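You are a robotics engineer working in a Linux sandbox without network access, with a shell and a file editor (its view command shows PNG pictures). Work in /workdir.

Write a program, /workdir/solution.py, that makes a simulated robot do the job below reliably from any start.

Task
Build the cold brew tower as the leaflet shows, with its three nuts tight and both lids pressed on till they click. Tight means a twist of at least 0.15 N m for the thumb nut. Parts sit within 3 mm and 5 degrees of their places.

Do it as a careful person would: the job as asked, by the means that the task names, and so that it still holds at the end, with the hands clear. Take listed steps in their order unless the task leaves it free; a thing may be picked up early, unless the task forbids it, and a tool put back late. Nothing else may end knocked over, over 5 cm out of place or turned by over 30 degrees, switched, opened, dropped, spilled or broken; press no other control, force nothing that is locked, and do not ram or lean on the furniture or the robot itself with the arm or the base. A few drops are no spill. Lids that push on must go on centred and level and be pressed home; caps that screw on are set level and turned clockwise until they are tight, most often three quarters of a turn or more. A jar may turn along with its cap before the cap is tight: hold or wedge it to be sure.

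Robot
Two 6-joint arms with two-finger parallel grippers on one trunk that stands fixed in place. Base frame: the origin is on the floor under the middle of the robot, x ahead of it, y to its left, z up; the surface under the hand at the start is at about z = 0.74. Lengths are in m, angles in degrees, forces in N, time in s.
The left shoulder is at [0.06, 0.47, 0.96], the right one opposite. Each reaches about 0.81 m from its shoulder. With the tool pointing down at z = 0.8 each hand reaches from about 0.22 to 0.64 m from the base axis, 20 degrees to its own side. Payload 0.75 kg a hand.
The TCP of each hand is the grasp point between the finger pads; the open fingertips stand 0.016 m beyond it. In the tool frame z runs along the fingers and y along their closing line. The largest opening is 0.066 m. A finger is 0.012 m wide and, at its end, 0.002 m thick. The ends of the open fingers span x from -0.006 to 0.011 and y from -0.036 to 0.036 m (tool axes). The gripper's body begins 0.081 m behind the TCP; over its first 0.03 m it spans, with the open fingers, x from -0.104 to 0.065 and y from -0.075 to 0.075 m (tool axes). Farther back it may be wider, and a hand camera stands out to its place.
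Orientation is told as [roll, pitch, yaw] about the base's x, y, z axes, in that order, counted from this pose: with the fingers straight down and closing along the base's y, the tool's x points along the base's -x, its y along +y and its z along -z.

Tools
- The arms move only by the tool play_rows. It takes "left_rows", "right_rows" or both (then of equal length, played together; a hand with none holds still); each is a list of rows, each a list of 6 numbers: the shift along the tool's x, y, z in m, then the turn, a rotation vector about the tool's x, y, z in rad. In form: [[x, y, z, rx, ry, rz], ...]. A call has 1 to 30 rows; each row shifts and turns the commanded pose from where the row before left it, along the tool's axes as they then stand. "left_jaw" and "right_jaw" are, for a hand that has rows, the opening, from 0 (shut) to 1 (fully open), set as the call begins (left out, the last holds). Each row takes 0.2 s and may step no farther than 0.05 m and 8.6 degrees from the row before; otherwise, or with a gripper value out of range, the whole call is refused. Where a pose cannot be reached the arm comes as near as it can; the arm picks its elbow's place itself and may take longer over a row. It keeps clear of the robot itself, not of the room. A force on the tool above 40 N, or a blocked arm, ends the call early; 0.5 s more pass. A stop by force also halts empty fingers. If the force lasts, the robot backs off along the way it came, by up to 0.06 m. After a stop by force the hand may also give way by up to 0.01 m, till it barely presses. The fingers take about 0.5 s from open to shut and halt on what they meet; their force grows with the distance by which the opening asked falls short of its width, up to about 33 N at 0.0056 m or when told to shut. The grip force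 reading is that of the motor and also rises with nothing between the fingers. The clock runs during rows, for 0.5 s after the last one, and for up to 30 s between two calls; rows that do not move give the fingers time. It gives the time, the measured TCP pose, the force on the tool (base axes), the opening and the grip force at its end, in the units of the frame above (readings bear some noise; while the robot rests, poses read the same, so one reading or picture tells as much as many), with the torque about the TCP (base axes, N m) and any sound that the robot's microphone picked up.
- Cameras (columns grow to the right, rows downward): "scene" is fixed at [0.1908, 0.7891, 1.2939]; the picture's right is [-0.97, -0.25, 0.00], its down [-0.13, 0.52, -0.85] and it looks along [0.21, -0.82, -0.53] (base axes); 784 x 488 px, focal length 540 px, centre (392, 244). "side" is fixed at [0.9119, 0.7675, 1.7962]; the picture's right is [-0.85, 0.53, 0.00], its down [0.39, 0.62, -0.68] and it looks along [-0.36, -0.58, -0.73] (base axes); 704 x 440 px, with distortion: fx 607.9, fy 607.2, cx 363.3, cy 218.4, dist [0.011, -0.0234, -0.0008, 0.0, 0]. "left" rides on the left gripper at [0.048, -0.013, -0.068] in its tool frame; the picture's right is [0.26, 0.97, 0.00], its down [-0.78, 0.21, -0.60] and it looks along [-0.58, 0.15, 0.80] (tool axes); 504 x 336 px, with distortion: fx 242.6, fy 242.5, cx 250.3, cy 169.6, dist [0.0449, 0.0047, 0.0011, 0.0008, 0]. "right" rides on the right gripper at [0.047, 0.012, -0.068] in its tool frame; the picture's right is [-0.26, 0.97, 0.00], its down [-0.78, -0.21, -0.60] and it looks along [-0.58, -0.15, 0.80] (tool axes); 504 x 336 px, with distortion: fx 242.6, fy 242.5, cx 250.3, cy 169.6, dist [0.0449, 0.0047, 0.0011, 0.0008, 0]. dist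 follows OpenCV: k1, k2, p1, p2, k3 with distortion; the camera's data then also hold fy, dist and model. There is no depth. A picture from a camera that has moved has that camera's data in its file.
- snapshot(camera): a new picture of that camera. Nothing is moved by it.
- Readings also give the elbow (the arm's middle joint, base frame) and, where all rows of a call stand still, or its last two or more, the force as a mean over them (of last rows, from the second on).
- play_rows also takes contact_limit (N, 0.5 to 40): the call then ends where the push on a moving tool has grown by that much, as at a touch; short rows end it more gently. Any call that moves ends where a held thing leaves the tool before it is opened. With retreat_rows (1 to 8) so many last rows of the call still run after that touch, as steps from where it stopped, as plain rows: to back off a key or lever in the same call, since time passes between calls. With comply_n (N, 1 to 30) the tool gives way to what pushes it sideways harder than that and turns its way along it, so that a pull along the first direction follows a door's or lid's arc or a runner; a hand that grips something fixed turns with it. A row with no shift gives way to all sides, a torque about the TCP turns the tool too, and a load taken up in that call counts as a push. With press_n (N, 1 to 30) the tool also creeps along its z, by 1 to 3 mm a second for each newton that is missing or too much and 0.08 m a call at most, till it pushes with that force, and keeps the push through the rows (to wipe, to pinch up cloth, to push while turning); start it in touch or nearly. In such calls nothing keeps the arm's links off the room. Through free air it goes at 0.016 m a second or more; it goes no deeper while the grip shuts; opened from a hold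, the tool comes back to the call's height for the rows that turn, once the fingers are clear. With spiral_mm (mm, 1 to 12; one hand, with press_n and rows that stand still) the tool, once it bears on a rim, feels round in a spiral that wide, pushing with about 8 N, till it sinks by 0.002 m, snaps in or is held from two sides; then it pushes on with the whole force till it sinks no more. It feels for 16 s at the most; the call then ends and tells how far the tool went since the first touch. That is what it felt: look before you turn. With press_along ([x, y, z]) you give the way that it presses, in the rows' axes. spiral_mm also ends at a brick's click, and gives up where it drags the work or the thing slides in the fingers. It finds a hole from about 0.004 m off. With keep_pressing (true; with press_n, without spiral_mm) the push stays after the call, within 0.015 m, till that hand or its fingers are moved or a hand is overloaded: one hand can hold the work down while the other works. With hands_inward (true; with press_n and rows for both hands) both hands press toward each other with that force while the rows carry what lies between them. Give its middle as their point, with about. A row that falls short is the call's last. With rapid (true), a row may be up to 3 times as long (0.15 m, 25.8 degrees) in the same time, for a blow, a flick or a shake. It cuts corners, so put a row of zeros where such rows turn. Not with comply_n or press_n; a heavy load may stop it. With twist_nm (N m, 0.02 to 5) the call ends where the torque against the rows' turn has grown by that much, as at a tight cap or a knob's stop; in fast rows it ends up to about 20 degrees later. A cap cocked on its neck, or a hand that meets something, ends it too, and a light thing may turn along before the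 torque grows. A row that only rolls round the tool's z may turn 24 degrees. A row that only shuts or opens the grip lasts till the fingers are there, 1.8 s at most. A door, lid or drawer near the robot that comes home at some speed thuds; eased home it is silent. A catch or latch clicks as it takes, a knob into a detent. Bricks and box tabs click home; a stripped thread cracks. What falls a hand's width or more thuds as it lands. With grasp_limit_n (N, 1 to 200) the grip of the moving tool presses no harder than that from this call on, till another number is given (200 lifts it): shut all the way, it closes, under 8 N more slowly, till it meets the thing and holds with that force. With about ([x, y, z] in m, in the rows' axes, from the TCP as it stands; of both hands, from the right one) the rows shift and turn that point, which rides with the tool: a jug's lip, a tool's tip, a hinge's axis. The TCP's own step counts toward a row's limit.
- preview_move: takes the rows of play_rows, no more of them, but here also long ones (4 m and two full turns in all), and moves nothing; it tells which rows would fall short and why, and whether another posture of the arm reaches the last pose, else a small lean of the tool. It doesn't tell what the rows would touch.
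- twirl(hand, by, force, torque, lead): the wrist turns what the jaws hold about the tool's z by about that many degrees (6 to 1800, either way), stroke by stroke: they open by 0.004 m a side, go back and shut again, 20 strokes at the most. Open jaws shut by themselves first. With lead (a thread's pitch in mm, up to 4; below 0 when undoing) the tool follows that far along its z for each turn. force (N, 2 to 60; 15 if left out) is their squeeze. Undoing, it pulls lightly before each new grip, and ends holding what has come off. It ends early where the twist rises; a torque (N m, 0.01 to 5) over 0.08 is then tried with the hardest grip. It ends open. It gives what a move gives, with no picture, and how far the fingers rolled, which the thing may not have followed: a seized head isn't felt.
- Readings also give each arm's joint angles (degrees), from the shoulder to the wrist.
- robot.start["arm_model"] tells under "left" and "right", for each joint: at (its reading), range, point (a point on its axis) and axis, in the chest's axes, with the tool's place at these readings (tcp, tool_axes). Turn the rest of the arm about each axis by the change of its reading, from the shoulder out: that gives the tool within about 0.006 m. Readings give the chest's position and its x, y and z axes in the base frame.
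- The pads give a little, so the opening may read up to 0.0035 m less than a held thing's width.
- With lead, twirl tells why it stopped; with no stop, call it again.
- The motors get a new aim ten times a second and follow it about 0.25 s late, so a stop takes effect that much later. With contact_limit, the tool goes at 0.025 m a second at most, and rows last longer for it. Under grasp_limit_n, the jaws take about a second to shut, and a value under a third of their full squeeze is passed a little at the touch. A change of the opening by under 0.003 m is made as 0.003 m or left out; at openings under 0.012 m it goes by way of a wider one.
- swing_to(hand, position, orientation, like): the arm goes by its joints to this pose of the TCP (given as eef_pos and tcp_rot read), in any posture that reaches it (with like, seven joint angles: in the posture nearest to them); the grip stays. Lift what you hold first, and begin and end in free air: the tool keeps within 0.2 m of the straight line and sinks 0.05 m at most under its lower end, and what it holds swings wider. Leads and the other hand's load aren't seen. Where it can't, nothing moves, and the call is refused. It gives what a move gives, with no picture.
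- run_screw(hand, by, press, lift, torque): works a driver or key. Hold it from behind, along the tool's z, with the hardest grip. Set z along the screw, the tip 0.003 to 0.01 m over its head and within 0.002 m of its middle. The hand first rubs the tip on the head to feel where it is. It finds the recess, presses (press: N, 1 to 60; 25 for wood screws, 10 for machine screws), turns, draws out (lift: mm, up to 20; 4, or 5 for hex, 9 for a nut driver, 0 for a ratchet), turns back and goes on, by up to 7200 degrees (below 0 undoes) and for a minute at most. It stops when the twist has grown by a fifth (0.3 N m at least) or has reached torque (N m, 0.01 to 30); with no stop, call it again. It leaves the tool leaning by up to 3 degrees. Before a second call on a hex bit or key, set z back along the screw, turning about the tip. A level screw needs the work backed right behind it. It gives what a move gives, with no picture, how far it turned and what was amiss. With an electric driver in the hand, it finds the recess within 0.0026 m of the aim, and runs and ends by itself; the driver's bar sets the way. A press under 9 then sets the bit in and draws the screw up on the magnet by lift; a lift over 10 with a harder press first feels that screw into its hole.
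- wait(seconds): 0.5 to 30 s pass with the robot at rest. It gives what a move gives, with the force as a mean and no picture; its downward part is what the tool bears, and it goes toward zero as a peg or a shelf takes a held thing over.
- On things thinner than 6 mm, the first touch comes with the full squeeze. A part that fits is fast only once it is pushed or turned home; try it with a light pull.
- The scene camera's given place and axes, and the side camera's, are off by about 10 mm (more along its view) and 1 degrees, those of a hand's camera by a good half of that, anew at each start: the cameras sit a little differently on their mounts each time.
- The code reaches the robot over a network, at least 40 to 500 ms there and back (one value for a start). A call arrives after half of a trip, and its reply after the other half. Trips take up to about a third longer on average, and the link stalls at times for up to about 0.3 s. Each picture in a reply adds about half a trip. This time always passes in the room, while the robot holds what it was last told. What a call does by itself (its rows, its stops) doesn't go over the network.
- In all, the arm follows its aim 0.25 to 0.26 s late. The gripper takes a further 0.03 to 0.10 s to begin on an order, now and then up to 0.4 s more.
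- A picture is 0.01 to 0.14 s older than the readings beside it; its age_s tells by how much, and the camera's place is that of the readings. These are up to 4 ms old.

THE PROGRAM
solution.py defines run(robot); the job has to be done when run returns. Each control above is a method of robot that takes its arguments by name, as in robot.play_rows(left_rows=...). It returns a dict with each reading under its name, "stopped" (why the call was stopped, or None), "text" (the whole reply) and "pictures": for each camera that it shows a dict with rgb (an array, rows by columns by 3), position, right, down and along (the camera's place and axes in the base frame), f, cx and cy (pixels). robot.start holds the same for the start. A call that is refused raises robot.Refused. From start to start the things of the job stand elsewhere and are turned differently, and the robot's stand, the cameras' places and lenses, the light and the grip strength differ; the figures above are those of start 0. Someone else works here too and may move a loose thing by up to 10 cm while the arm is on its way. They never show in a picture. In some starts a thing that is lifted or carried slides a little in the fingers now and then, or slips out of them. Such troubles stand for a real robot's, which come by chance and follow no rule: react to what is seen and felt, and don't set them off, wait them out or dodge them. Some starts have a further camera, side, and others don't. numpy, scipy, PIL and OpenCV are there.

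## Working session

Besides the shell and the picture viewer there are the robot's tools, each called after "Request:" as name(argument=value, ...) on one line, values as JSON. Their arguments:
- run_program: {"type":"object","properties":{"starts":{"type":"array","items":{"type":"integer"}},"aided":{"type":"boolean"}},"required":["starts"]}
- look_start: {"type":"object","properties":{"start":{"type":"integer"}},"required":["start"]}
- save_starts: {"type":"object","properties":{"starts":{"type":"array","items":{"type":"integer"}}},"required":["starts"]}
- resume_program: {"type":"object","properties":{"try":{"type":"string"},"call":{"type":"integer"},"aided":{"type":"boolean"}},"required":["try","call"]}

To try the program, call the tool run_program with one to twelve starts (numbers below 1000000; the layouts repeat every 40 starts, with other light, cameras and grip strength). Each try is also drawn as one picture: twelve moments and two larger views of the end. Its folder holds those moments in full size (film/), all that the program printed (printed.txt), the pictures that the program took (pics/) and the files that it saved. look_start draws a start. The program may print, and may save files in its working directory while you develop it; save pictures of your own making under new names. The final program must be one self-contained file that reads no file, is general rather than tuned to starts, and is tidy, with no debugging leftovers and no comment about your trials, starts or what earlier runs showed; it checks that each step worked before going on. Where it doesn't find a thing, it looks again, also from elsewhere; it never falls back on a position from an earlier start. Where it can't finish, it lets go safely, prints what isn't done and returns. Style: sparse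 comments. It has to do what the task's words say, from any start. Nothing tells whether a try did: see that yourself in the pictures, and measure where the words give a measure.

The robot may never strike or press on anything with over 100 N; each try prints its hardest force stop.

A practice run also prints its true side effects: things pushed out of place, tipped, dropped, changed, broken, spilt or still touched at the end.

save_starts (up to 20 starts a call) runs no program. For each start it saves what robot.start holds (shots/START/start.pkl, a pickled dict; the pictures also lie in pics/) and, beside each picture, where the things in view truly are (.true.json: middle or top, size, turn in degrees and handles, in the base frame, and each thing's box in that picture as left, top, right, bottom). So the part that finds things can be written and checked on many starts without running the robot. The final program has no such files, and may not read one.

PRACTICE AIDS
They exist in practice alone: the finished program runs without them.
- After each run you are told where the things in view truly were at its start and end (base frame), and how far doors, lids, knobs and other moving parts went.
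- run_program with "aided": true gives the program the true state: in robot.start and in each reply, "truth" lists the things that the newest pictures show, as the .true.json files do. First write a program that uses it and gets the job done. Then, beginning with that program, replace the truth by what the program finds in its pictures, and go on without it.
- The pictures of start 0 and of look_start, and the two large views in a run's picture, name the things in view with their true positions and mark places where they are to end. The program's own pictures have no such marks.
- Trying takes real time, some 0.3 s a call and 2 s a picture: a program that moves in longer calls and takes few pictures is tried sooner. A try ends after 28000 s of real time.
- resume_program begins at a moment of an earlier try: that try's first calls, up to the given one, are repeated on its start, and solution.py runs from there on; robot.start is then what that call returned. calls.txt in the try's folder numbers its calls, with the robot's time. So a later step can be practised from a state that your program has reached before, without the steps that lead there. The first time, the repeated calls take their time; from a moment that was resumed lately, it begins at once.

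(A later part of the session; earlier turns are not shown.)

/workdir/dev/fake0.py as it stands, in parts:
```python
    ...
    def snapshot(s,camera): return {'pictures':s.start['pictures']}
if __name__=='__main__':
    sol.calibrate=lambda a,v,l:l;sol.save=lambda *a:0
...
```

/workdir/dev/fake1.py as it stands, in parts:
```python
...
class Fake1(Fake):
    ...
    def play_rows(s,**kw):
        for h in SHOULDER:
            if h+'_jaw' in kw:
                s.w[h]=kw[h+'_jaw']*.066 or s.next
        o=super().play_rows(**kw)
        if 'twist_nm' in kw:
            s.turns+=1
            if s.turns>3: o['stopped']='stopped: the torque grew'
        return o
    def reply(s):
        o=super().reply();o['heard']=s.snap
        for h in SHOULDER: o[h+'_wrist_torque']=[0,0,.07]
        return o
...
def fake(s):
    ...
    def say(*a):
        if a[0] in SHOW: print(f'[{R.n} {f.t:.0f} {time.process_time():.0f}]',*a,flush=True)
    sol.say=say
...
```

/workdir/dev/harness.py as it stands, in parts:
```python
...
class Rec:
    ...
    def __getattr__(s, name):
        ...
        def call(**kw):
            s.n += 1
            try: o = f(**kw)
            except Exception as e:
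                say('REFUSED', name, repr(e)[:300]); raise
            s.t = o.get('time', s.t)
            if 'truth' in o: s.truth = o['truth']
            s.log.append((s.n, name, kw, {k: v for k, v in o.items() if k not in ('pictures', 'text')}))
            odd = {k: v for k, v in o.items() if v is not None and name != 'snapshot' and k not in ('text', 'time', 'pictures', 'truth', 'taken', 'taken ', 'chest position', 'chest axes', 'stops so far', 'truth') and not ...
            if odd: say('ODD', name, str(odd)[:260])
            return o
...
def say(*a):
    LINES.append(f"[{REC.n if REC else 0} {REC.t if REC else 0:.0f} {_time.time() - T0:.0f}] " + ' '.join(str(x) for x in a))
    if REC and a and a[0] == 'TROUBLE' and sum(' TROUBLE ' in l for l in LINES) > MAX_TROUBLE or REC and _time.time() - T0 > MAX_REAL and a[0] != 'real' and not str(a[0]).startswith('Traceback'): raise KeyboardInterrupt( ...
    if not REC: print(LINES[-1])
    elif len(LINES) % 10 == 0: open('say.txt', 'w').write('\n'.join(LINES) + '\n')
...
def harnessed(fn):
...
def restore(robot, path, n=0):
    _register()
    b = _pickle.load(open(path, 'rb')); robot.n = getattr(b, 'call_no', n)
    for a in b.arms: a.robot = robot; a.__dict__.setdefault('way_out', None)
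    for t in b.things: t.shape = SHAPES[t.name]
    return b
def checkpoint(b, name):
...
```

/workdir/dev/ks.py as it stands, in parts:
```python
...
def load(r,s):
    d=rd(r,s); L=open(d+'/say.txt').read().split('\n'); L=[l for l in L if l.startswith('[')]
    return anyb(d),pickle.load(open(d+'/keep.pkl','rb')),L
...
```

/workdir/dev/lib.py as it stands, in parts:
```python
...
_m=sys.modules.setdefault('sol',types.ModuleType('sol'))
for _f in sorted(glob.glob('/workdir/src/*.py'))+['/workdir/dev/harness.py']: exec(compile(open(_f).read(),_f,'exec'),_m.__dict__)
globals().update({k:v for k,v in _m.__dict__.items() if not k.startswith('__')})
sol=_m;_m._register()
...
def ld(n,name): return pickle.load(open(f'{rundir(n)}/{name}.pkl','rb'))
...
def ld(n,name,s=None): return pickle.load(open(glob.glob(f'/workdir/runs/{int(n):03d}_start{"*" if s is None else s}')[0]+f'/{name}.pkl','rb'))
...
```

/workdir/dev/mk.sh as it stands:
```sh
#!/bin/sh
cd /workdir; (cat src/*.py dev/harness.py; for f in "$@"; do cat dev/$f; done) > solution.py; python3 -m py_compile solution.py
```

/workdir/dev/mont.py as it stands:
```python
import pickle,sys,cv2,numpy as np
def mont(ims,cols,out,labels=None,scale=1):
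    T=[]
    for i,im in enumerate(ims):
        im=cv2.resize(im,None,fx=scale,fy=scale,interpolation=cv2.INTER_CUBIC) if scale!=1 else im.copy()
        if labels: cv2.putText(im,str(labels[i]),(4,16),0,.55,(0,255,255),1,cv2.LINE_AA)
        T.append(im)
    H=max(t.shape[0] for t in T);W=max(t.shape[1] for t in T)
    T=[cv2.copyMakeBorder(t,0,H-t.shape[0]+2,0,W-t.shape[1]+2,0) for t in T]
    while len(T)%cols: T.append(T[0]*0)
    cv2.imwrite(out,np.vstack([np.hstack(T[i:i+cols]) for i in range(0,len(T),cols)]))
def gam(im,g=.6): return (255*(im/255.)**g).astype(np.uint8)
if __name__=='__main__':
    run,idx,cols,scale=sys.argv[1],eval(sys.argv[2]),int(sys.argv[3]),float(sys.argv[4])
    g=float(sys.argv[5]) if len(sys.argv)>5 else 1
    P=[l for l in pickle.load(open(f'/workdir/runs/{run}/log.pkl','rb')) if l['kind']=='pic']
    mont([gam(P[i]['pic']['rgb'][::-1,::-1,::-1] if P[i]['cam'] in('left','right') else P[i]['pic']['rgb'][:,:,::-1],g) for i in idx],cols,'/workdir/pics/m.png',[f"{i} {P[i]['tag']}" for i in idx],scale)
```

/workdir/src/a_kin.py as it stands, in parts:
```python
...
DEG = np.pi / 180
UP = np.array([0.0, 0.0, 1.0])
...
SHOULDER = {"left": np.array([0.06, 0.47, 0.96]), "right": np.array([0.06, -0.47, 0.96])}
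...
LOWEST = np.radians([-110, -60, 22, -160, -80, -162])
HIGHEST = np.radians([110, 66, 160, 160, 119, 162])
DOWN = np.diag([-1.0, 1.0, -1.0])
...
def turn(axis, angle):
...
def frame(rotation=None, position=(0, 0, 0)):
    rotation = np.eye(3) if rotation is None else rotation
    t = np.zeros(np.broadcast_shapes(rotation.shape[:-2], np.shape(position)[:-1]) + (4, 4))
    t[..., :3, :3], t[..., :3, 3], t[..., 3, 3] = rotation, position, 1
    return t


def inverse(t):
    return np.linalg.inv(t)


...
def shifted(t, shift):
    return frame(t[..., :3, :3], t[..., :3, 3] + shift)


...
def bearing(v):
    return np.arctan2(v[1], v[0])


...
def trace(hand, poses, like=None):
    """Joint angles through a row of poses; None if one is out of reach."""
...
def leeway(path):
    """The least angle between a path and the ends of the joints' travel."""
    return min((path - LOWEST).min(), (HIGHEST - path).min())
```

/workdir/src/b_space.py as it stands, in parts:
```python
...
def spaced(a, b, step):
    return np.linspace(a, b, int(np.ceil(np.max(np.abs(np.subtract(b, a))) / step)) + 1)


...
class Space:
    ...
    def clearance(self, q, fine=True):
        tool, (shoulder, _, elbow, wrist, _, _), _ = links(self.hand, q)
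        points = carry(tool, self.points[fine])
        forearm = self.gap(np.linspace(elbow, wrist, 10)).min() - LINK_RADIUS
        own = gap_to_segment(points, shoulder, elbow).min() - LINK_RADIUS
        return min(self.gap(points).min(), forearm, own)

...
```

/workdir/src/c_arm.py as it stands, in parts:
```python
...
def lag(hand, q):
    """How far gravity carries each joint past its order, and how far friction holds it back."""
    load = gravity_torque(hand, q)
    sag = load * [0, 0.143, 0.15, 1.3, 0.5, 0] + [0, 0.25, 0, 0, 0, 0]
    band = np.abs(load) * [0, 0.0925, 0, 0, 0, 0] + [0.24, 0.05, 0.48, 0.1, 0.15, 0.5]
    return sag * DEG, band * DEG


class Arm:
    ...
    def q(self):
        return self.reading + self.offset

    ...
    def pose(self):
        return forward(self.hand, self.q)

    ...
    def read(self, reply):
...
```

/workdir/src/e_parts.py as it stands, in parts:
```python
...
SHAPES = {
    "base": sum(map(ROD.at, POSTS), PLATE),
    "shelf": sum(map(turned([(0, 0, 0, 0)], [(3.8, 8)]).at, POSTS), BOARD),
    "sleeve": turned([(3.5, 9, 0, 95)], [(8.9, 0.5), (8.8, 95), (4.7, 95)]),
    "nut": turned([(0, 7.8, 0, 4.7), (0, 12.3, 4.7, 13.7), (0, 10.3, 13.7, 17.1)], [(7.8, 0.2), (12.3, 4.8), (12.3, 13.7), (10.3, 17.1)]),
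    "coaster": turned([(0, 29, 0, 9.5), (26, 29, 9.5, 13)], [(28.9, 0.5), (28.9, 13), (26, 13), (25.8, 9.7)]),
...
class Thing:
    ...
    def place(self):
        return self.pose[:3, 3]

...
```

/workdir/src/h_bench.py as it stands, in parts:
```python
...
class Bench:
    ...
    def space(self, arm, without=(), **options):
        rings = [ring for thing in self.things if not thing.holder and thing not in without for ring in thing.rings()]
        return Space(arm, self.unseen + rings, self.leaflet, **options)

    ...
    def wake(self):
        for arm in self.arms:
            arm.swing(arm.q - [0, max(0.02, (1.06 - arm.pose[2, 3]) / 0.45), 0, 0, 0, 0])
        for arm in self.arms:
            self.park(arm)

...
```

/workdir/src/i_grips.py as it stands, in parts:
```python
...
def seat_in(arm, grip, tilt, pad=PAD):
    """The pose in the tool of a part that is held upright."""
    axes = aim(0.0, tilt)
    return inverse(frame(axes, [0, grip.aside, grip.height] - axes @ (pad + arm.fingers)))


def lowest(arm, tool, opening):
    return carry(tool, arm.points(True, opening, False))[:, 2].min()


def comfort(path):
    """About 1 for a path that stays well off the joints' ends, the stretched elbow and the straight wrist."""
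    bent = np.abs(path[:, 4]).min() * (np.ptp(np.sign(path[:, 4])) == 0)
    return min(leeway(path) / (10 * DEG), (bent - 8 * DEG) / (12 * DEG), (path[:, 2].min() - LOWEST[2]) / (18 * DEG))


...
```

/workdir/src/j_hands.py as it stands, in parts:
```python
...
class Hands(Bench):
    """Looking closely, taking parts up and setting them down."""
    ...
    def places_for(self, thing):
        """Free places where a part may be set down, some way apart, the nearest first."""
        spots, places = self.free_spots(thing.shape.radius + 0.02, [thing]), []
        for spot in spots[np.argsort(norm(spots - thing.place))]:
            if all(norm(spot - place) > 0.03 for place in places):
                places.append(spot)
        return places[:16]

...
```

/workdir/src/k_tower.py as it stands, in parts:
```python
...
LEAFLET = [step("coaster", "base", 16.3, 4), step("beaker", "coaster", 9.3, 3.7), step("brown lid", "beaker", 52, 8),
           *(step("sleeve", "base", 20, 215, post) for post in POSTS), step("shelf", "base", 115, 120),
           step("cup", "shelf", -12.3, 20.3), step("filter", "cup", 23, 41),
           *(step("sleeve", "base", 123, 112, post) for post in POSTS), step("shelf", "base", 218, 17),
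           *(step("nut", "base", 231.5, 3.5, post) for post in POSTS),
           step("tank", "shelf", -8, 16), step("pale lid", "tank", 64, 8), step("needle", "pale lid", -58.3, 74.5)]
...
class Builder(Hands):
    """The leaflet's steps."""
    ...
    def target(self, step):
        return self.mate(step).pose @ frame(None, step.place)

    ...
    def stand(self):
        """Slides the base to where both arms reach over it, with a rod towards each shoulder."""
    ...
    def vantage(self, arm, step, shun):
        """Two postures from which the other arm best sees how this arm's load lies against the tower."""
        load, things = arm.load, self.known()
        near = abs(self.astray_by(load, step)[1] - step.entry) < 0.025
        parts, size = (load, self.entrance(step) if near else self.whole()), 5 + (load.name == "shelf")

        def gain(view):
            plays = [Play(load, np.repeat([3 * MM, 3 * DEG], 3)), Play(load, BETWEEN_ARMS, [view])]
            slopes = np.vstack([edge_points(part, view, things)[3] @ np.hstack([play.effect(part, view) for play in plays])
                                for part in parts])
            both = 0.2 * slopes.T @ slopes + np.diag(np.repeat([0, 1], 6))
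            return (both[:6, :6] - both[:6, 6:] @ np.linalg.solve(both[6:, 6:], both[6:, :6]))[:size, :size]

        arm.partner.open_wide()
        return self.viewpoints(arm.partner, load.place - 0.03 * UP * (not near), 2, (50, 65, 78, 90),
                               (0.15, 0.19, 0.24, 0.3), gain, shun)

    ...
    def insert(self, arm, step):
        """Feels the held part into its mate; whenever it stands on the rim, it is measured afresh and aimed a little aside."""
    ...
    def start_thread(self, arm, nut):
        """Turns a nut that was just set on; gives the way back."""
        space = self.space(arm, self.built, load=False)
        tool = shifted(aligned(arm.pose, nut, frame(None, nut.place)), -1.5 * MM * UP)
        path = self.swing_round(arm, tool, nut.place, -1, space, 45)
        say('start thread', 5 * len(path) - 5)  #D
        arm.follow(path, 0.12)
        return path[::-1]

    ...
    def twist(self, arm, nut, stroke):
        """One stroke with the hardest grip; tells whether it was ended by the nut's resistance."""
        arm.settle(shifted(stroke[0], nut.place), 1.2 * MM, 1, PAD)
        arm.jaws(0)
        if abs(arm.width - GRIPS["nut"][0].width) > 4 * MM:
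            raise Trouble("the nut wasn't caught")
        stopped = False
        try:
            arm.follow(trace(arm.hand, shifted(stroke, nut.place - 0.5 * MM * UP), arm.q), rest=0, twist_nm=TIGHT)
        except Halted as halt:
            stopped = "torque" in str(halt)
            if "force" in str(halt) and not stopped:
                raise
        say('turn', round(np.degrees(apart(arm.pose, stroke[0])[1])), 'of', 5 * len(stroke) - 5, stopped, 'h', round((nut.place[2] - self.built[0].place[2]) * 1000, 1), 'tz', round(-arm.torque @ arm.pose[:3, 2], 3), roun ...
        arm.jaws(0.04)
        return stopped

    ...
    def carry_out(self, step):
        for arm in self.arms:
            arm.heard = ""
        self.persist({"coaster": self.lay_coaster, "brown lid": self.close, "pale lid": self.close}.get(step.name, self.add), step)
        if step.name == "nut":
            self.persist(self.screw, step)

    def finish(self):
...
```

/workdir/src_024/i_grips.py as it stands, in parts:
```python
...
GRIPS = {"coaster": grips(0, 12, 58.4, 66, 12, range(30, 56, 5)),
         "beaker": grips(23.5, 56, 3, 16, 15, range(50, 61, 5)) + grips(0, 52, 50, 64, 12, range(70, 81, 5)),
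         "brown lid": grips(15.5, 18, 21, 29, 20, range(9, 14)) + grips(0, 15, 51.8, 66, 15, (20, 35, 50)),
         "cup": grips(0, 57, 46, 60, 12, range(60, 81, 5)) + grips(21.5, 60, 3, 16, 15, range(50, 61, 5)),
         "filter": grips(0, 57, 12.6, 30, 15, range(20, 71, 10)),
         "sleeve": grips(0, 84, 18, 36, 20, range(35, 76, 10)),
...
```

```bash
cd /workdir; cat > dev/w1.py <<'E'
def go(robot):
    b = Builder(robot)
    b.wake()
    r = robot.wait(seconds=0.8)
    say(sorted(r.keys()))
    b.left.wait(0.8)
    say(b.left.q, b.left.force)
run = harnessed(go)
E
dev/mk.sh w1.py
python3 - <<'E'
import re
s=open('/workdir/dev/harness.py').read()
s=s.replace("""    for a in b.arms: a.robot = robot; a.__dict__.setdefault('way_out', None)
    for t in b.things: t.shape = SHAPES[t.name]
""","""    for a in b.arms: a.robot = robot; a.__dict__.setdefault('way_out', None); a.__dict__.setdefault('snags', [])
    for t in b.things: t.shape = SHAPES[t.name]; t.__dict__.setdefault('covers', set()); t.__dict__.setdefault('home', None)
""")
open('/workdir/dev/harness.py','w').write(s)
E
cat > dev/fake3.py <<'E'
# dry run from a stored checkpoint: fake3.py RUN START FROM [TO]; vision is stubbed
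from fake0 import *
class Fake3(Fake):
    turns=0;snap='';next=.006
    def play_rows(s,**kw):
        for h in SHOULDER:
            if h+'_jaw' in kw: s.w[h]=kw[h+'_jaw']*.066 or s.next
        o=super().play_rows(**kw)
        if 'twist_nm' in kw:
            s.turns+=1
            if s.turns>3: o['stopped']='stopped: the torque grew'
        return o
    def wait(s,seconds): s.t+=seconds;return s.reply()
    def reply(s):
        o=super().reply();o['heard']=s.snap
        for h in SHOULDER: o[h+'_wrist_torque']=[0,0,.07]
        return o
def fake(run,s,cp=0):
    f=Fake3(0);R=sol.REC=sol.Rec(f);b=sol.restore(R,f'/workdir/runs/0{run}_start{s}/cp_{cp}.pkl')
    for t in b.things: t.astray=False
    for a in b.arms: f.q[a.hand]=a.reading-lag(a.hand,a.reading)[0]
    f.snapshot=lambda camera:{'pictures':{camera:dict(f.start['pictures'][camera],position=[9,9,9])}}
    sol.fit=lambda *a,**k:(.8,200);sol.likeness=lambda *a,**k:1.;sol.keep=lambda *a:0;sol.save=lambda *a:0
    sol.seek=lambda *a,**k:0
    sol.refine=lambda plays,parts,views,*a:(np.full((len(parts),len(views)),90.),np.full((len(parts),len(views)),100.))
    l0=sol.lag;sol.lag=lambda h,q:(l0(h,q)[0],0*l0(h,q)[1])
    t0=sol.Hands.take;h0=sol.Builder.hold_post;p0=sol.Builder.press
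    def take(self,arm,thing,grip,*a): f.next=grip.width;return t0(self,arm,thing,grip,*a)
    def hold(self,arm,grip,*a): f.next=grip.width;h0(self,arm,grip,*a);f.next=.024 if grip.width>.01 else .006;f.turns=0
    def press(self,*a): f.snap='snap';p0(self,*a);f.snap=''
    sol.Hands.take=take;sol.Builder.hold_post=hold;sol.Builder.press=press
    def say(*a):
        if a[0] in SHOW: print(f'[{R.n} {f.t:.0f} {time.process_time():.0f}]',*a,flush=True)
    sol.say=say
    return b
SHOW=('plan','slide','stand','press','TROUBLE','screw','relay','start thread','set down','viewpoints','bring')
if __name__=='__main__':
    run,s,n=map(int,sys.argv[1:4]);b=fake(run,s)
    if n:
        b.stand()
        for st in LEAFLET[:n]:
            t=[t for t in b.things if t.name==st.name and t not in b.built][0];t.seat=b.target(st);b.built.append(t)
    for st in LEAFLET[n:int(sys.argv[4]) if len(sys.argv)>4 else None]: b.carry_out(st)
    b.finish();print('end',time.process_time())
E
cd dev; export OMP_NUM_THREADS=1; (timeout 500 python3 fake3.py 24 53 0 > /tmp/f53.txt 2>&1 &) ; timeout 500 python3 fake3.py 24 58 0 > /tmp/f58.txt 2>&1; sleep 5; cut -c1-200 /tmp/f53.txt; tail -3 /tmp/f58.txt
```

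```text
[98 11 1] stand [ 478.64 -121.01  741.46] 4.6 to [360.   -60.   741.46]
[98 11 2] slide [np.float64(1.18), np.float64(1.23)]
[128 75 4] stand [360.   -60.   741.46] 0.0 to [360.   -60.   741.46]
[133 86 6] plan coaster right 0.49 (0.0, 30, array([ 39.,  28., 121., -32.,  53., 147.]))
[142 99 6] bring 0.49 [[37.0, 28.0, 65.0, 30.0, 91.0, -97.0], [37.0, 44.0, 83.0, 34.0, 62.0, -115.0]]
[145 108 7] viewpoints 77 doubt 0.108 best 0.102
[153 124 8] viewpoints 30 doubt 0.101 best 0.101
[187 190 13] plan beaker right 1.29 (0.0, 75, array([ 19.,  43., 117.,  15., -55.,  -5.]))
[199 206 13] bring 1.29 [[46.0, 0.0, 122.0, -52.0, -25.0, 43.0], [46.0, 37.0, 126.0, -23.0, -59.0, 7.0]]
[201 214 14] viewpoints 104 doubt 0.064 best 0.064
[210 232 16] viewpoints 48 doubt 0.076 best 0.076
[244 291 23] plan brown lid right 0.6 (0.0155, 9, array([   1.,   20.,  127.,    9.,   40., -145.]))
[253 302 23] bring 0.59 [[55.0, 24.0, 64.0, 1.0, 82.0, -8.0], [55.0, 32.0, 85.0, 2.0, 54.0, -9.0]]
[256 309 24] viewpoints 62 doubt 0.179 best 0.179
[264 328 26] viewpoints 65 doubt 0.106 best 0.105
[295 369 37] press right 0.93 13
[313 407 39] plan sleeve left 1.17 (0.0, 55, array([-47.,  54.,  63.,  67.,  36., -88.]))
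[322 418 40] bring 1.19 [[-44.0, 35.0, 51.0, -46.0, 62.0, 62.0], [-44.0, 47.0, 74.0, -70.0, 43.0, 100.0]]
[328 428 41] viewpoints 140 doubt 0.137 best 0.129
[363 484 44] plan sleeve left 1.22 (0.0, 35, array([-41.,  53.,  55.,  30.,  49., -56.]))
[372 495 44] bring 1.22 [[-55.0, 18.0, 68.0, -18.0, 63.0, 33.0], [-55.0, 30.0, 95.0, -36.0, 28.0, 57.0]]
[377 503 45] viewpoints 117 doubt 0.136 best 0.131
[412 565 50] plan sleeve left 1.19 (0.0, 55, array([ -44.,   51.,   68.,   67.,   52., -103.]))
[421 575 50] bring 1.19 [[-77.0, 36.0, 48.0, 47.0, 64.0, -62.0], [-77.0, 48.0, 71.0, 69.0, 45.0, -99.0]]
[426 584 50] viewpoints 89 doubt 0.154 best 0.138
[459 639 56] plan shelf left 0.97 (0.042, 40, array([-31.,  50.,  78., -48.,  59., 114.]))
[469 655 56] bring 1.22 [[-72.0, 37.0, 55.0, 39.0, 80.0, -81.0], [-72.0, 44.0, 69.0, 44.0, 65.0, -95.0]]
[474 667 57] viewpoints 80 doubt 0.132 best 0.129
[505 716 62] plan cup right 1.32 (0.0, 80, array([  6.,  54.,  90.,  -0., -45.,   0.]))
[514 728 62] bring 1.34 [[54.0, -1.0, 126.0, -1.0, -25.0, 1.0], [54.0, 23.0, 131.0, -0.0, -54.0, 0.0]]
[516 734 64] viewpoints 102 doubt 0.067 best 0.067
[524 748 65] viewpoints 80 doubt 0.086 best 0.071
[555 790 69] plan filter right 1.21 (0.0, 30, array([ 21.,  32.,  98., -22.,  73., 146.]))
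[565 808 69] bring 1.21 [[52.0, 9.0, 83.0, 5.0, 57.0, -9.0], [52.0, 15.0, 100.0, 7.0, 35.0, -12.0]]
[566 814 71] viewpoints 91 doubt 0.175 best 0.163
[574 828 72] viewpoints 100 doubt 0.143 best 0.143
[604 871 79] plan sleeve left 1.25 (0.0, 45, array([-39.,  50.,  65.,  51.,  58., -95.]))
[613 882 79] bring 1.25 [[-57.0, 28.0, 57.0, 3.0, 50.0, -4.0], [-57.0, 31.0, 76.0, 5.0, 28.0, -6.0]]
[618 890 80] viewpoints 109 doubt 0.161 best 0.159
[648 936 83] plan sleeve left 1.25 (0.0, 35, array([-33.,  49.,  61.,  38.,  64., -90.]))
[658 951 83] bring 1.25 [[-61.0, 15.0, 72.0, 1.0, 57.0, -1.0], [-61.0, 19.0, 91.0, 1.0, 35.0, -2.0]]
[663 959 84] viewpoints 110 doubt 0.14 best 0.139
[696 1015 89] plan sleeve left 1.25 (0.0, 45, array([ -31.,   51.,   63.,   49.,   70., -105.]))
[706 1028 89] bring 1.25 [[-65.0, 28.0, 56.0, -1.0, 50.0, 2.0], [-65.0, 31.0, 76.0, -2.0, 28.0, 3.0]]
[711 1037 90] viewpoints 120 doubt 0.137 best 0.13
[743 1089 95] plan shelf left 1.33 (0.042, 25, array([-24.,  42.,  88., -23.,  66., 136.]))
[753 1106 95] bring 1.34 [[-62.0, 34.0, 55.0, 16.0, 72.0, -40.0], [-62.0, 34.0, 60.0, 16.0, 66.0, -41.0]]
[758 1116 96] viewpoints 113 doubt 0.13 best 0.122
[786 1156 100] plan nut left 1.01 (0.0, 30, array([-42.,  51.,  73.,   0.,  26.,  -0.]))
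[795 1168 100] bring 0.99 [[-56.0, 40.0, 45.0, 0.0, 66.0, -0.0], [-56.0, 39.0, 49.0, 0.0, 62.0, -1.0]]
[800 1177 101] viewpoints 117 doubt 0.341 best 0.317
[821 1211 103] start thread 40
[833 1234 108] screw right 4 205 hold 0.07
[894 1374 111] plan nut right 0.1 (0.0, 50, array([38., 65., 53.,  1., 12., -1.]))
[899 1387 113] plan nut left 1.19 (0.0, 10, array([-24.,  41.,  87.,   0.,  41.,  -0.]))
[908 1400 113] bring 1.22 [[-61.0, 36.0, 45.0, 0.0, 89.0, -1.0], [-61.0, 35.0, 52.0, 0.0, 83.0, -1.0]]
[913 1408 114] viewpoints 109 doubt 0.365 best 0.353
[935 1443 118] start thread 45
[947 1466 123] screw right 0 205 hold 0.07
[1009 1613 126] plan nut right 0.1 (0.0, 50, array([38., 65., 53.,  1., 12., -1.]))
[1009 1613 141] relay nut 0.10257910676871093 [ 0.6  -0.03  0.74]
[1009 1613 141] TROUBLE Trouble('no grip for the nut')
[1020 1639 143] plan nut right 0.1 (0.0, 50, array([38., 65., 53.,  1., 12., -1.]))
[1020 1639 159] relay nut 0.10257910676871093 [ 0.6  -0.03  0.74]
[1020 1639 159] TROUBLE Trouble('no grip for the nut')
[1033 1669 161] plan nut right 0.1 (0.0, 50, array([38., 65., 53.,  1., 12., -1.]))
[1268 2035 167] bring 0.5 [[35.0, 33.0, 51.0, 70.0, 93.0, -85.0], [35.0, 34.0, 67.0, 70.0, 88.0, -101.0]]
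[1275 2048 169] viewpoints 129 doubt 0.112 best 0.112
end 170.920572178
```

Request:
run_program(starts=[0], aided=true)

```text
start 0: the program ran to its end; ended at 13 s after 6 calls; force stops 0; side effects: none; picture: runs/025_start0/film.png
truly, at the start (base frame, m): tower base middle [0.48, -0.045, 0.858], turned 57.0 degrees; bamboo sleeve middle [0.549, 0.37, 0.792], turned 92.0 degrees; bamboo sleeve middle [0.551, 0.32, 0.792], turned 92.0 degrees; bamboo sleeve middle [0.552, 0.27, 0.792], turned 92.0 degrees; bamboo sleeve middle [0.554, 0.22, 0.792], turned 92.0 degrees; bamboo sleeve middle [0.556, 0.17, 0.792], turned 92.0 degrees; bamboo sleeve middle [0.557, 0.121, 0.792], turned 92.0 degrees; round shelf middle [0.344, 0.318, 0.759], turned -88.0 degrees; round shelf middle [0.349, 0.16, 0.759], turned -88.0 degrees; cork coaster middle [0.312, -0.262, 0.751], turned 90.0 degrees; coffee beaker middle [0.549, -0.254, 0.775], turned 72.0 degrees; narrow brew cup middle [0.541, -0.387, 0.777], turned -105.0 degrees; filter disc middle [0.416, -0.327, 0.776], turned -153.0 degrees; wide water tank middle [0.563, -0.563, 0.776], turned -40.0 degrees; drip needle middle [0.431, -0.461, 0.789], turned 90.0 degrees; thumb nut middle [0.471, 0.323, 0.754], turned 92.0 degrees
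truly, at the end (base frame, m): tower base middle [0.48, -0.045, 0.858], turned 57.0 degrees; bamboo sleeve middle [0.549, 0.37, 0.792], turned 92.0 degrees; bamboo sleeve middle [0.551, 0.32, 0.792], turned 92.0 degrees; bamboo sleeve middle [0.552, 0.27, 0.792], turned 92.0 degrees; bamboo sleeve middle [0.554, 0.22, 0.792], turned 92.0 degrees; bamboo sleeve middle [0.556, 0.17, 0.792], turned 92.0 degrees; bamboo sleeve middle [0.557, 0.121, 0.792], turned 92.0 degrees; round shelf middle [0.344, 0.318, 0.759], turned -88.0 degrees; round shelf middle [0.349, 0.16, 0.759], turned -88.0 degrees; cork coaster middle [0.312, -0.262, 0.751], turned 90.0 degrees; coffee beaker middle [0.549, -0.254, 0.775], turned 72.0 degrees; narrow brew cup middle [0.541, -0.387, 0.777], turned -105.0 degrees; filter disc middle [0.416, -0.327, 0.776], turned -153.0 degrees; wide water tank middle [0.563, -0.563, 0.776], turned -40.0 degrees; drip needle middle [0.431, -0.461, 0.789], turned 90.0 degrees; thumb nut middle [0.471, 0.323, 0.754], turned 92.0 degrees
INES) > MAX_TROUBLE or REC and _time.time() - T0 > MAX_REAL and a[0] != 'real' and not str(a[0]).startswith('Traceback'): raise KeyboardInterrupt('dev cap')
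                     ^^^^^^^^^^^^^^^^^
ValueError: The truth value of an array with more than one element is ambiguous. Use a.any() or a.all()

[6 13 7] real 7 cpu 0
```

```bash
cd /workdir; cat runs/025_start0/say.txt | head -3 | cut -c1-700; grep -n "TROUBLE\|Traceback" /tmp/f58.txt | head; cd dev; python3 - <<'E'
from lib import *
for s in range(53,63):
    b=ld(24,'cp_0',s)
    print(s,[(t.place*1000).round()[:2].tolist() for t in b.things if t.name=='nut'], b.leaflet[0].round(3))
b=ld(24,'cp_0',53)
for t in b.things: print(t.name,(t.place*1000).round())
E
```

```text
[5 12 6] ['chest axes', 'chest position', 'left_eef_pos', 'left_elbow', 'left_grip_force', 'left_grip_width', 'left_joint angles', 'left_mean force', 'left_tcp_rot', 'left_wrist_force', 'left_wrist_torque', 'pictures', 'right_eef_pos', 'right_elbow', 'right_grip_force', 'right_grip_width', 'right_joint angles', 'right_mean force', 'right_tcp_rot', 'right_wrist_force', 'right_wrist_torque', 'stopped', 'text', 'time', 'truth']
[6 13 7] [ 0.21 -0.39  1.84 -0.    1.49  0.01] [ 2.9 -0.3  1.1]
[6 13 7] Traceback (most recent call last):
53 [[629.0, -29.0], [526.0, 262.0], [523.0, 54.0]] [ 0.78 -0.06  0.88]
54 [[510.0, 160.0], [486.0, 202.0], [502.0, 103.0]] [ 0.74 -0.22  0.88]
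55 [[508.0, 90.0], [377.0, 24.0], [528.0, 313.0]] [ 0.77 -0.03  0.88]
56 [[459.0, 178.0], [468.0, 339.0], [460.0, 273.0]] [ 0.75 -0.08  0.88]
57 [[553.0, 324.0], [535.0, 371.0], [505.0, 294.0]] [0.79 0.06 0.87]
58 [[532.0, 99.0], [531.0, 155.0], [529.0, 314.0]] [ 0.79 -0.11  0.88]
59 [[481.0, 424.0], [486.0, 365.0], [438.0, 219.0]] [ 0.74 -0.02  0.88]
60 [[529.0, 355.0], [537.0, 137.0], [533.0, 192.0]] [0.79 0.02 0.87]
61 [[327.0, 45.0], [486.0, 282.0], [467.0, 328.0]] [ 0.74 -0.07  0.88]
62 [[465.0, 310.0], [476.0, 164.0], [464.0, 231.0]] [ 0.75 -0.04  0.88]
brown lid [ 372. -434.  746.]
pale lid [ 394. -532.  745.]
shelf [400. 266. 756.]
shelf [395. 108. 756.]
sleeve [601. 105. 747.]
base [ 479. -121.  741.]
filter [ 430. -408.  746.]
sleeve [600.  55. 747.]
sleeve [608. 305. 747.]
sleeve [603. 155. 747.]
nut [629. -29. 741.]
sleeve [607. 255. 747.]
sleeve [605. 205. 747.]
needle [ 491. -533.  744.]
nut [526. 262. 744.]
nut [523.  54. 744.]
coaster [ 344. -353.  745.]
tank [ 556. -616.  745.]
cup [ 714. -401.  744.]
beaker [ 593. -333.  746.]
```

Request:
look_start(start=53)

```text
time: 0.0
left_eef_pos: [0.2748, 0.0913, 1.0619]
left_tcp_rot: [1.1, 0.7, -0.2]
left_wrist_force: [-0.9, -0.9, -0.7]
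left_wrist_torque: [-0.01, 0.02, -0.01]
left_grip_width: 0.066
left_grip_force: 0.1
left_joint angles: [60.4, 16.4, 0.0, 67.8, 0.1, 97.2, 60.2]
left_elbow: [0.13, 0.347, 1.231]
right_eef_pos: [0.2627, -0.1209, 1.0805]
right_tcp_rot: [-1.1, 0.6, 0.2]
right_wrist_force: [0.1, -0.6, 0.1]
right_wrist_torque: [-0.04, -0.02, -0.03]
right_grip_width: 0.066
right_grip_force: 0.1
right_joint angles: [59.9, 9.9, 0.0, 73.5, 0.0, 97.9, 59.6]
right_elbow: [0.1149, -0.375, 1.2449]
chest position: [0.0001, 0.0001, 0.96]
chest axes: [[1.0, 0.0, 0.0], [0.0, 1.0, 0.0], [0.0, 0.0, 1.0]]
pictures: runs/026_start53/pics/000_scene.png, runs/026_start53/pics/000_right.png, runs/026_start53/pics/000_left.png, runs/026_start53/pics/000_side.png
```

View /workdir/runs/026_start53/pics/000_side.png

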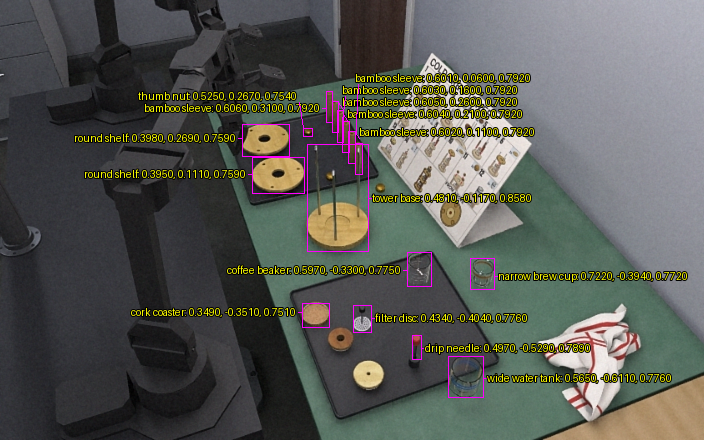

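```bash
cd /workdir; sed -i "s/if REC and a and a\[0\] == 'TROUBLE'/if REC and a and str(a[0]) == 'TROUBLE'/; s/> MAX_REAL and a\[0\] != 'real'/> MAX_REAL and str(a[0]) != 'real'/" dev/harness.py; cd dev; python3 - <<'E'
from lib import *
b=sol.restore(types.SimpleNamespace(),'/workdir/runs/024_start53/cp_0.pkl')
b.built[0].seat=frame(None,[.36,-.06,.7415])
b.things=[t for t in b.things if t.name in('base','nut')]
n=[t for t in b.things if t.name=='nut'][0]
g=GRIPS['nut'][0]
for arm in b.arms:
  sp=b.space(arm,[n],width=g.opening,other=False)
  for tilt in (30,35,40,45,50,55,60,65):
    seat=seat_in(arm,g,tilt*DEG);row=[]
    for az in range(0,360,6):
        tool=n.pose@frame(turn(2,az*DEG))@inverse(seat)
        path=trace(arm.hand,shifted(tool,spaced(.07,0,.06)[:,None]*UP))
        if path is None: continue
        row.append(f"{np.degrees(bearing(tool[:3,2])):.0f}:{comfort(path):.2f}/{min(sp.clearance(q) for q in path)*1000:.0f}/q2={np.degrees(path[:,2].min()):.0f}/q1={np.degrees(path[:,1].max()):.0f}")
    if row: print(arm.hand,tilt,round(lowest(arm,tool,g.opening)-n.place[2],4),' '.join(sorted(row,key=lambda r:-float(r.split(':')[1].split('/')[0]))[:6]))
print(np.degrees(LOWEST),np.degrees(HIGHEST))
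print(pickle.load(open('/workdir/shots/0/start.pkl','rb'))['arm_model']['right'])
E
```

```text
left 50 0.0017 -42:-1.51/9/q2=21/q1=81 -36:-1.65/9/q2=18/q1=83 -48:-1.66/9/q2=18/q1=83
left 55 0.0018 -42:-1.03/9/q2=33/q1=76 -36:-1.08/9/q2=32/q1=77 -48:-1.09/9/q2=32/q1=77 -30:-1.28/9/q2=28/q1=79 -54:-1.29/9/q2=28/q1=79 -24:-1.79/9/q2=18/q1=84
left 60 -0.0003 -42:-0.87/7/q2=40/q1=75 -48:-0.92/7/q2=39/q1=75 -36:-0.92/7/q2=39/q1=75 -30:-1.07/7/q2=36/q1=77 -54:-1.08/7/q2=35/q1=77 -24:-1.36/7/q2=29/q1=80
left 65 -0.0097 -42:-0.85/-3/q2=44/q1=75 -36:-0.89/-3/q2=43/q1=75 -48:-0.90/-3/q2=43/q1=75 -30:-1.02/-3/q2=40/q1=76 -54:-1.03/-3/q2=40/q1=76 -24:-1.28/-3/q2=34/q1=79
right 35 0.0018 36:-1.11/9/q2=21/q1=77 42:-1.15/9/q2=20/q1=78 30:-1.26/9/q2=18/q1=79 48:-1.51/9/q2=13/q1=81
right 40 0.0017 36:-0.40/9/q2=38/q1=70 42:-0.42/9/q2=38/q1=70 30:-0.46/9/q2=37/q1=71 48:-0.51/9/q2=36/q1=71 24:-0.59/9/q2=34/q1=72 54:-0.69/9/q2=32/q1=73
right 45 0.0017 36:-0.09/9/q2=47/q1=67 42:-0.11/9/q2=46/q1=67 30:-0.14/9/q2=46/q1=67 48:-0.18/9/q2=45/q1=68 24:-0.25/9/q2=43/q1=68 54:-0.32/9/q2=42/q1=69
right 50 0.0017 36:0.07/9/q2=53/q1=65 42:0.06/9/q2=53/q1=65 30:0.03/9/q2=52/q1=66 48:-0.01/9/q2=51/q1=66 24:-0.07/9/q2=50/q1=67 54:-0.14/9/q2=49/q1=67
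right 55 0.0018 30:0.08/9/q2=57/q1=65 48:0.07/9/q2=56/q1=65 24:0.00/9/q2=55/q1=66 54:-0.06/9/q2=53/q1=67 18:-0.15/2/q2=51/q1=68 42:-0.21/9/q2=57/q1=65
right 60 -0.0003 30:0.08/7/q2=60/q1=65 48:0.06/7/q2=59/q1=65 24:0.00/7/q2=58/q1=66 54:-0.06/7/q2=57/q1=67 18:-0.15/2/q2=55/q1=68 60:-0.24/7/q2=53/q1=68
right 65 -0.0097 36:0.07/-3/q2=64/q1=65 42:0.06/-3/q2=63/q1=65 30:0.03/-3/q2=63/q1=66 48:-0.00/-3/q2=62/q1=66 24:-0.06/-3/q2=60/q1=67 54:-0.12/-3/q2=59/q1=67
[-110.  -60.   22. -160.  -80. -162.] [110.  66. 160. 160. 119. 162.]
{'at': [53.34, 23.27, 0.0, 67.57, 0.04, 90.41, 52.94], 'range': [[-175.0, 175.0], [-104.0, 70.0], [0.0, 0.0], [2.0, 178.0], [-175.0, 175.0], [-105.0, 126.0], [-175.0, 175.0]], 'point': [[0.06, -0.47, -0.048], [0.06, -0.47, 0.0], [0.06, -0.47, 0.0], [0.1634, -0.331, 0.2521], [0.2828, -0.1706, 0.2491], [0.3425, -0.0904, 0.2477], [0.3411, -0.0922, 0.1429]], 'axis': [[0.0, 0.0, 1.0], [-0.8022, 0.5971, 0.0], [0.0, 0.0, 0.0], [-0.8022, 0.5971, 0.0], [0.597, 0.8021, -0.0147], [-0.8022, 0.5971, 0.0007], [-0.0136, -0.0171, -0.9998]], 'slides': [False, False, False, False, False, False, False], 'tcp': [0.3399, -0.0938, 0.048], 'tool_axes': [[-0.9999, -0.006, 0.0129], [-0.0062, 0.9998, -0.017], [-0.0128, -0.0171, -0.9998]]}
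```

```bash
cd /workdir; ls runs/*/cp_0.pkl | sed 's/runs\///; s/\/cp_0.pkl//' | tr '\n' ' '; echo; ls shots | tr '\n' ' '; echo; ls runs | tr '\n' ' '; cd dev; python3 - <<'E'
from lib import *
for s in range(53,63):
    b=ld(24,'cp_0',s)
    print(s,[np.degrees(a.offset).round(1) for a in b.arms])
E
grep -h "joints allow" ../runs/024_start5*/say.txt | head -3; python3 - <<'E'
import pickle,glob,collections
c=collections.Counter()
for f in glob.glob('/workdir/runs/024_start*/calls.pkl'):
    for n,name,kw,o in pickle.load(open(f,'rb')):
        for k in o:
            if 'allow' in k or 'reach' in k: c[(k[:150],str(o[k])[:150])]+=1
for k,v in c.most_common(6): print(v,k)
E
```

```text
021_start0 021_start10 021_start12 021_start2 021_start4 021_start6 021_start8 021_start9 024_start53 024_start54 024_start55 024_start56 024_start57 024_start58 024_start59 024_start60 024_start61 024_start62 
0 1 10 11 12 13 14 15 16 17 18 19 2 20 21 22 23 24 25 26 27 28 29 3 30 31 32 33 34 35 36 37 38 39 4 5 6 7 8 9 
003_start0 004_start0 005_start0 006_start0 007_start0 008_start14 008_start20 008_start23 008_start8 009_start23 010_start23 011_start23 011_start8 012_start23 013_start8 014_start1 014_start11 014_start14 014_start17 014_start20 014_start26 014_start3 014_start31 014_start5 014_start7 015_start7 016_start7 017_start7 018_start7 019_start7 020_start1 021_start0 021_start10 021_start12 021_start2 021_start4 021_start6 021_start8 021_start9 022_start4 023_start4 024_start53 024_start54 024_start55 024_start56 024_start57 024_start58 024_start59 024_start60 024_start61 024_start62 025_start0 026_start53 53 [array([ 0.2, -0. , -0.1, -2.4, -0.5,  2. ]), array([ 0.2,  0.1, -0.2, -2.2,  1.7,  2.9])]
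54 [array([ 0.3, -0.7,  0.3, -1.8, -0.2, -2.3]), array([-0.5, -0.4, -0.2,  0.7,  1.5, -0.2])]
55 [array([ 0.7, -0.3,  0.3, -2.5,  0.7, -4.3]), array([-0.8, -0.5,  0.3,  1.9,  1.2,  3.9])]
56 [array([ 0.4,  0.1, -0.3, -0.4,  0.5, -2.3]), array([ 0.3, -0.5,  1. , -0.3, -2.9,  2.8])]
57 [array([-0.2,  0.3, -0.3, -0.8, -0.7, -1.7]), array([ 0.1,  0. ,  0.5, -1.1, -0.7,  2.5])]
58 [array([ 0.8, -0.4,  0.4, -2.5,  0. ,  1.9]), array([-1.6, -0.4,  0.2,  4.4,  0.7,  4.4])]
59 [array([ 0.6, -0.4,  0.2, -2.1,  1.1,  3.3]), array([-1.6, -0.7,  0.4,  4.1,  1.6, -0.2])]
60 [array([-1.4,  0.3, -0.2,  1.1, -2.4,  1.4]), array([-0.4,  0.3,  0.1, -1.7,  1.7, -0.5])]
61 [array([ 0.6, -0.3,  0.2, -2. ,  0.3, -1. ]), array([-0.1, -0.5,  0.7,  0.3, -0.3, -0. ])]
62 [array([ 0.4, -0.2, -0. , -1.9,  2.7, -1.1]), array([-0.8, -0.5,  0.7,  1.8,  2. , -4.1])]
429 ("right joints allow a turn about the tool's z of", '[170.0, -170.0]')
348 ("left joints allow a turn about the tool's z of", '[170.0, -170.0]')
296 ("right joints allow a turn about the tool's z of", '[270.0, -70.0]')
191 ("left joints allow a turn about the tool's z of", '[260.0, -80.0]')
180 ("left joints allow a turn about the tool's z of", '[270.0, -70.0]')
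170 ("right joints allow a turn about the tool's z of", '[300.0, -40.0]')
```

```bash
cd /workdir; cat dev/ed.py | head -30; python3 - <<'E'
import sys; sys.path.insert(0,'/workdir/dev')
s=open('/workdir/src/a_kin.py').read()
s=s.replace("HIGHEST = np.radians([110, 66, 160, 160, 119, 162])","HIGHEST = np.radians([110, 68.5, 160, 160, 119, 162])")
open('/workdir/src/a_kin.py','w').write(s)
s=open('/workdir/src/i_grips.py').read()
old="    return min(leeway(path) / (10 * DEG), (bent - 8 * DEG) / (12 * DEG), (path[:, 2].min() - LOWEST[2]) / (18 * DEG))\n"
new="""    return min(((path - LOWEST) / [10, 10, 18, 10, 10, 10]).min(), ((HIGHEST - path) / [10, 7, 10, 10, 10, 10]).min(),
               (bent - 8 * DEG) / 12) / DEG
"""
assert old in s
open('/workdir/src/i_grips.py','w').write(s.replace(old,new))
E
cat > dev/noscrew.py <<'E'
Builder.screw = lambda self, step: None
MAX_TROUBLE, MAX_REAL = 8, 4200
E
cat dev/full.py; cd dev;  export OMP_NUM_THREADS=1; timeout 500 python3 fake3.py 24 53 13 2>&1 | grep -v viewp | cut -c1-200
```

```text
def sub(p,*pairs):
    if isinstance(pairs[0],str): pairs=list(zip(pairs[::2],pairs[1::2]))
    p='/workdir/src/'+p;s=open(p).read()
    for a,b in pairs:
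        assert s.count(a)==1,(s.count(a),a)
        s=s.replace(a,b)
    open(p,'w').write(s)
def between(p,a,b,new):
    p='/workdir/src/'+p;s=open(p).read();i=s.index(a);j=s.index(b,i) if b else len(s)
    open(p,'w').write(s[:i]+new+s[j:])
run = harnessed(run)
[98 11 1] stand [ 478.64 -121.01  741.46] 4.6 to [360.   -60.   741.46]
[98 11 2] slide [np.float64(1.18), np.float64(1.23)]
[128 75 4] stand [360.   -60.   741.46] 0.0 to [360.   -60.   741.46]
[135 93 5] plan nut left 1.01 (0.0, 30, array([-42.,  51.,  73.,   0.,  26.,  -0.]))
[144 105 5] bring 1.0 [[-56.0, 40.0, 45.0, 0.0, 66.0, -0.0], [-56.0, 39.0, 49.0, 0.0, 62.0, -0.0]]
[170 152 9] start thread 40
[182 176 13] screw right 4 205 hold 0.07
[242 314 16] plan nut right 0.58 (0.0, 50, array([ 39.,  65.,  53., -25.,  13.,  29.]))
[252 327 16] bring 0.93 [[76.0, 40.0, 50.0, -49.0, 98.0, 98.0], [76.0, 41.0, 54.0, -49.0, 95.0, 101.0]]
[278 376 20] start thread 10
[290 398 25] screw right 0 205 hold 0.07
[350 543 28] plan nut left 1.0 (0.0, 30, array([ -34.,   57.,   60.,   27.,   79., -127.]))
[360 560 29] bring 0.97 [[-65.0, 40.0, 42.0, -0.0, 68.0, 0.0], [-65.0, 40.0, 48.0, -0.0, 62.0, 0.0]]
[378 585 30] start thread 35
[390 609 35] screw right 0 205 hold 0.07
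[454 752 38] plan tank right 1.35 (0.0, 20, array([-16.,  32.,  95.,  -1.,  33.,   3.]))
[464 767 38] bring 1.35 [[54.0, 16.0, 69.0, 0.0, 75.0, -0.0], [54.0, 16.0, 78.0, 0.0, 66.0, -0.0]]
[496 819 42] plan pale lid right 0.52 (0.0, 35, array([ -27.,   33.,  111.,   33.,   61., -146.]))
[506 831 43] bring 0.52 [[54.0, 6.0, 89.0, 0.0, 50.0, -0.0], [54.0, 7.0, 92.0, 0.0, 46.0, -0.0]]
[531 862 45] press right 1.23 0
[546 892 47] plan needle right 0.53 (0.0, 20, array([ -9.,  17., 115.,   2.,  28.,  -4.]))
[555 903 48] bring 0.53 [[54.0, 21.0, 48.0, 0.0, 91.0, -0.0], [54.0, 16.0, 72.0, 0.0, 72.0, -0.0]]
end 53.185054928
```

```bash
cd /workdir; dev/mk.sh noscrew.py full.py; rm -rf src_027; cp -r src src_027
```

```text
(no output)
```

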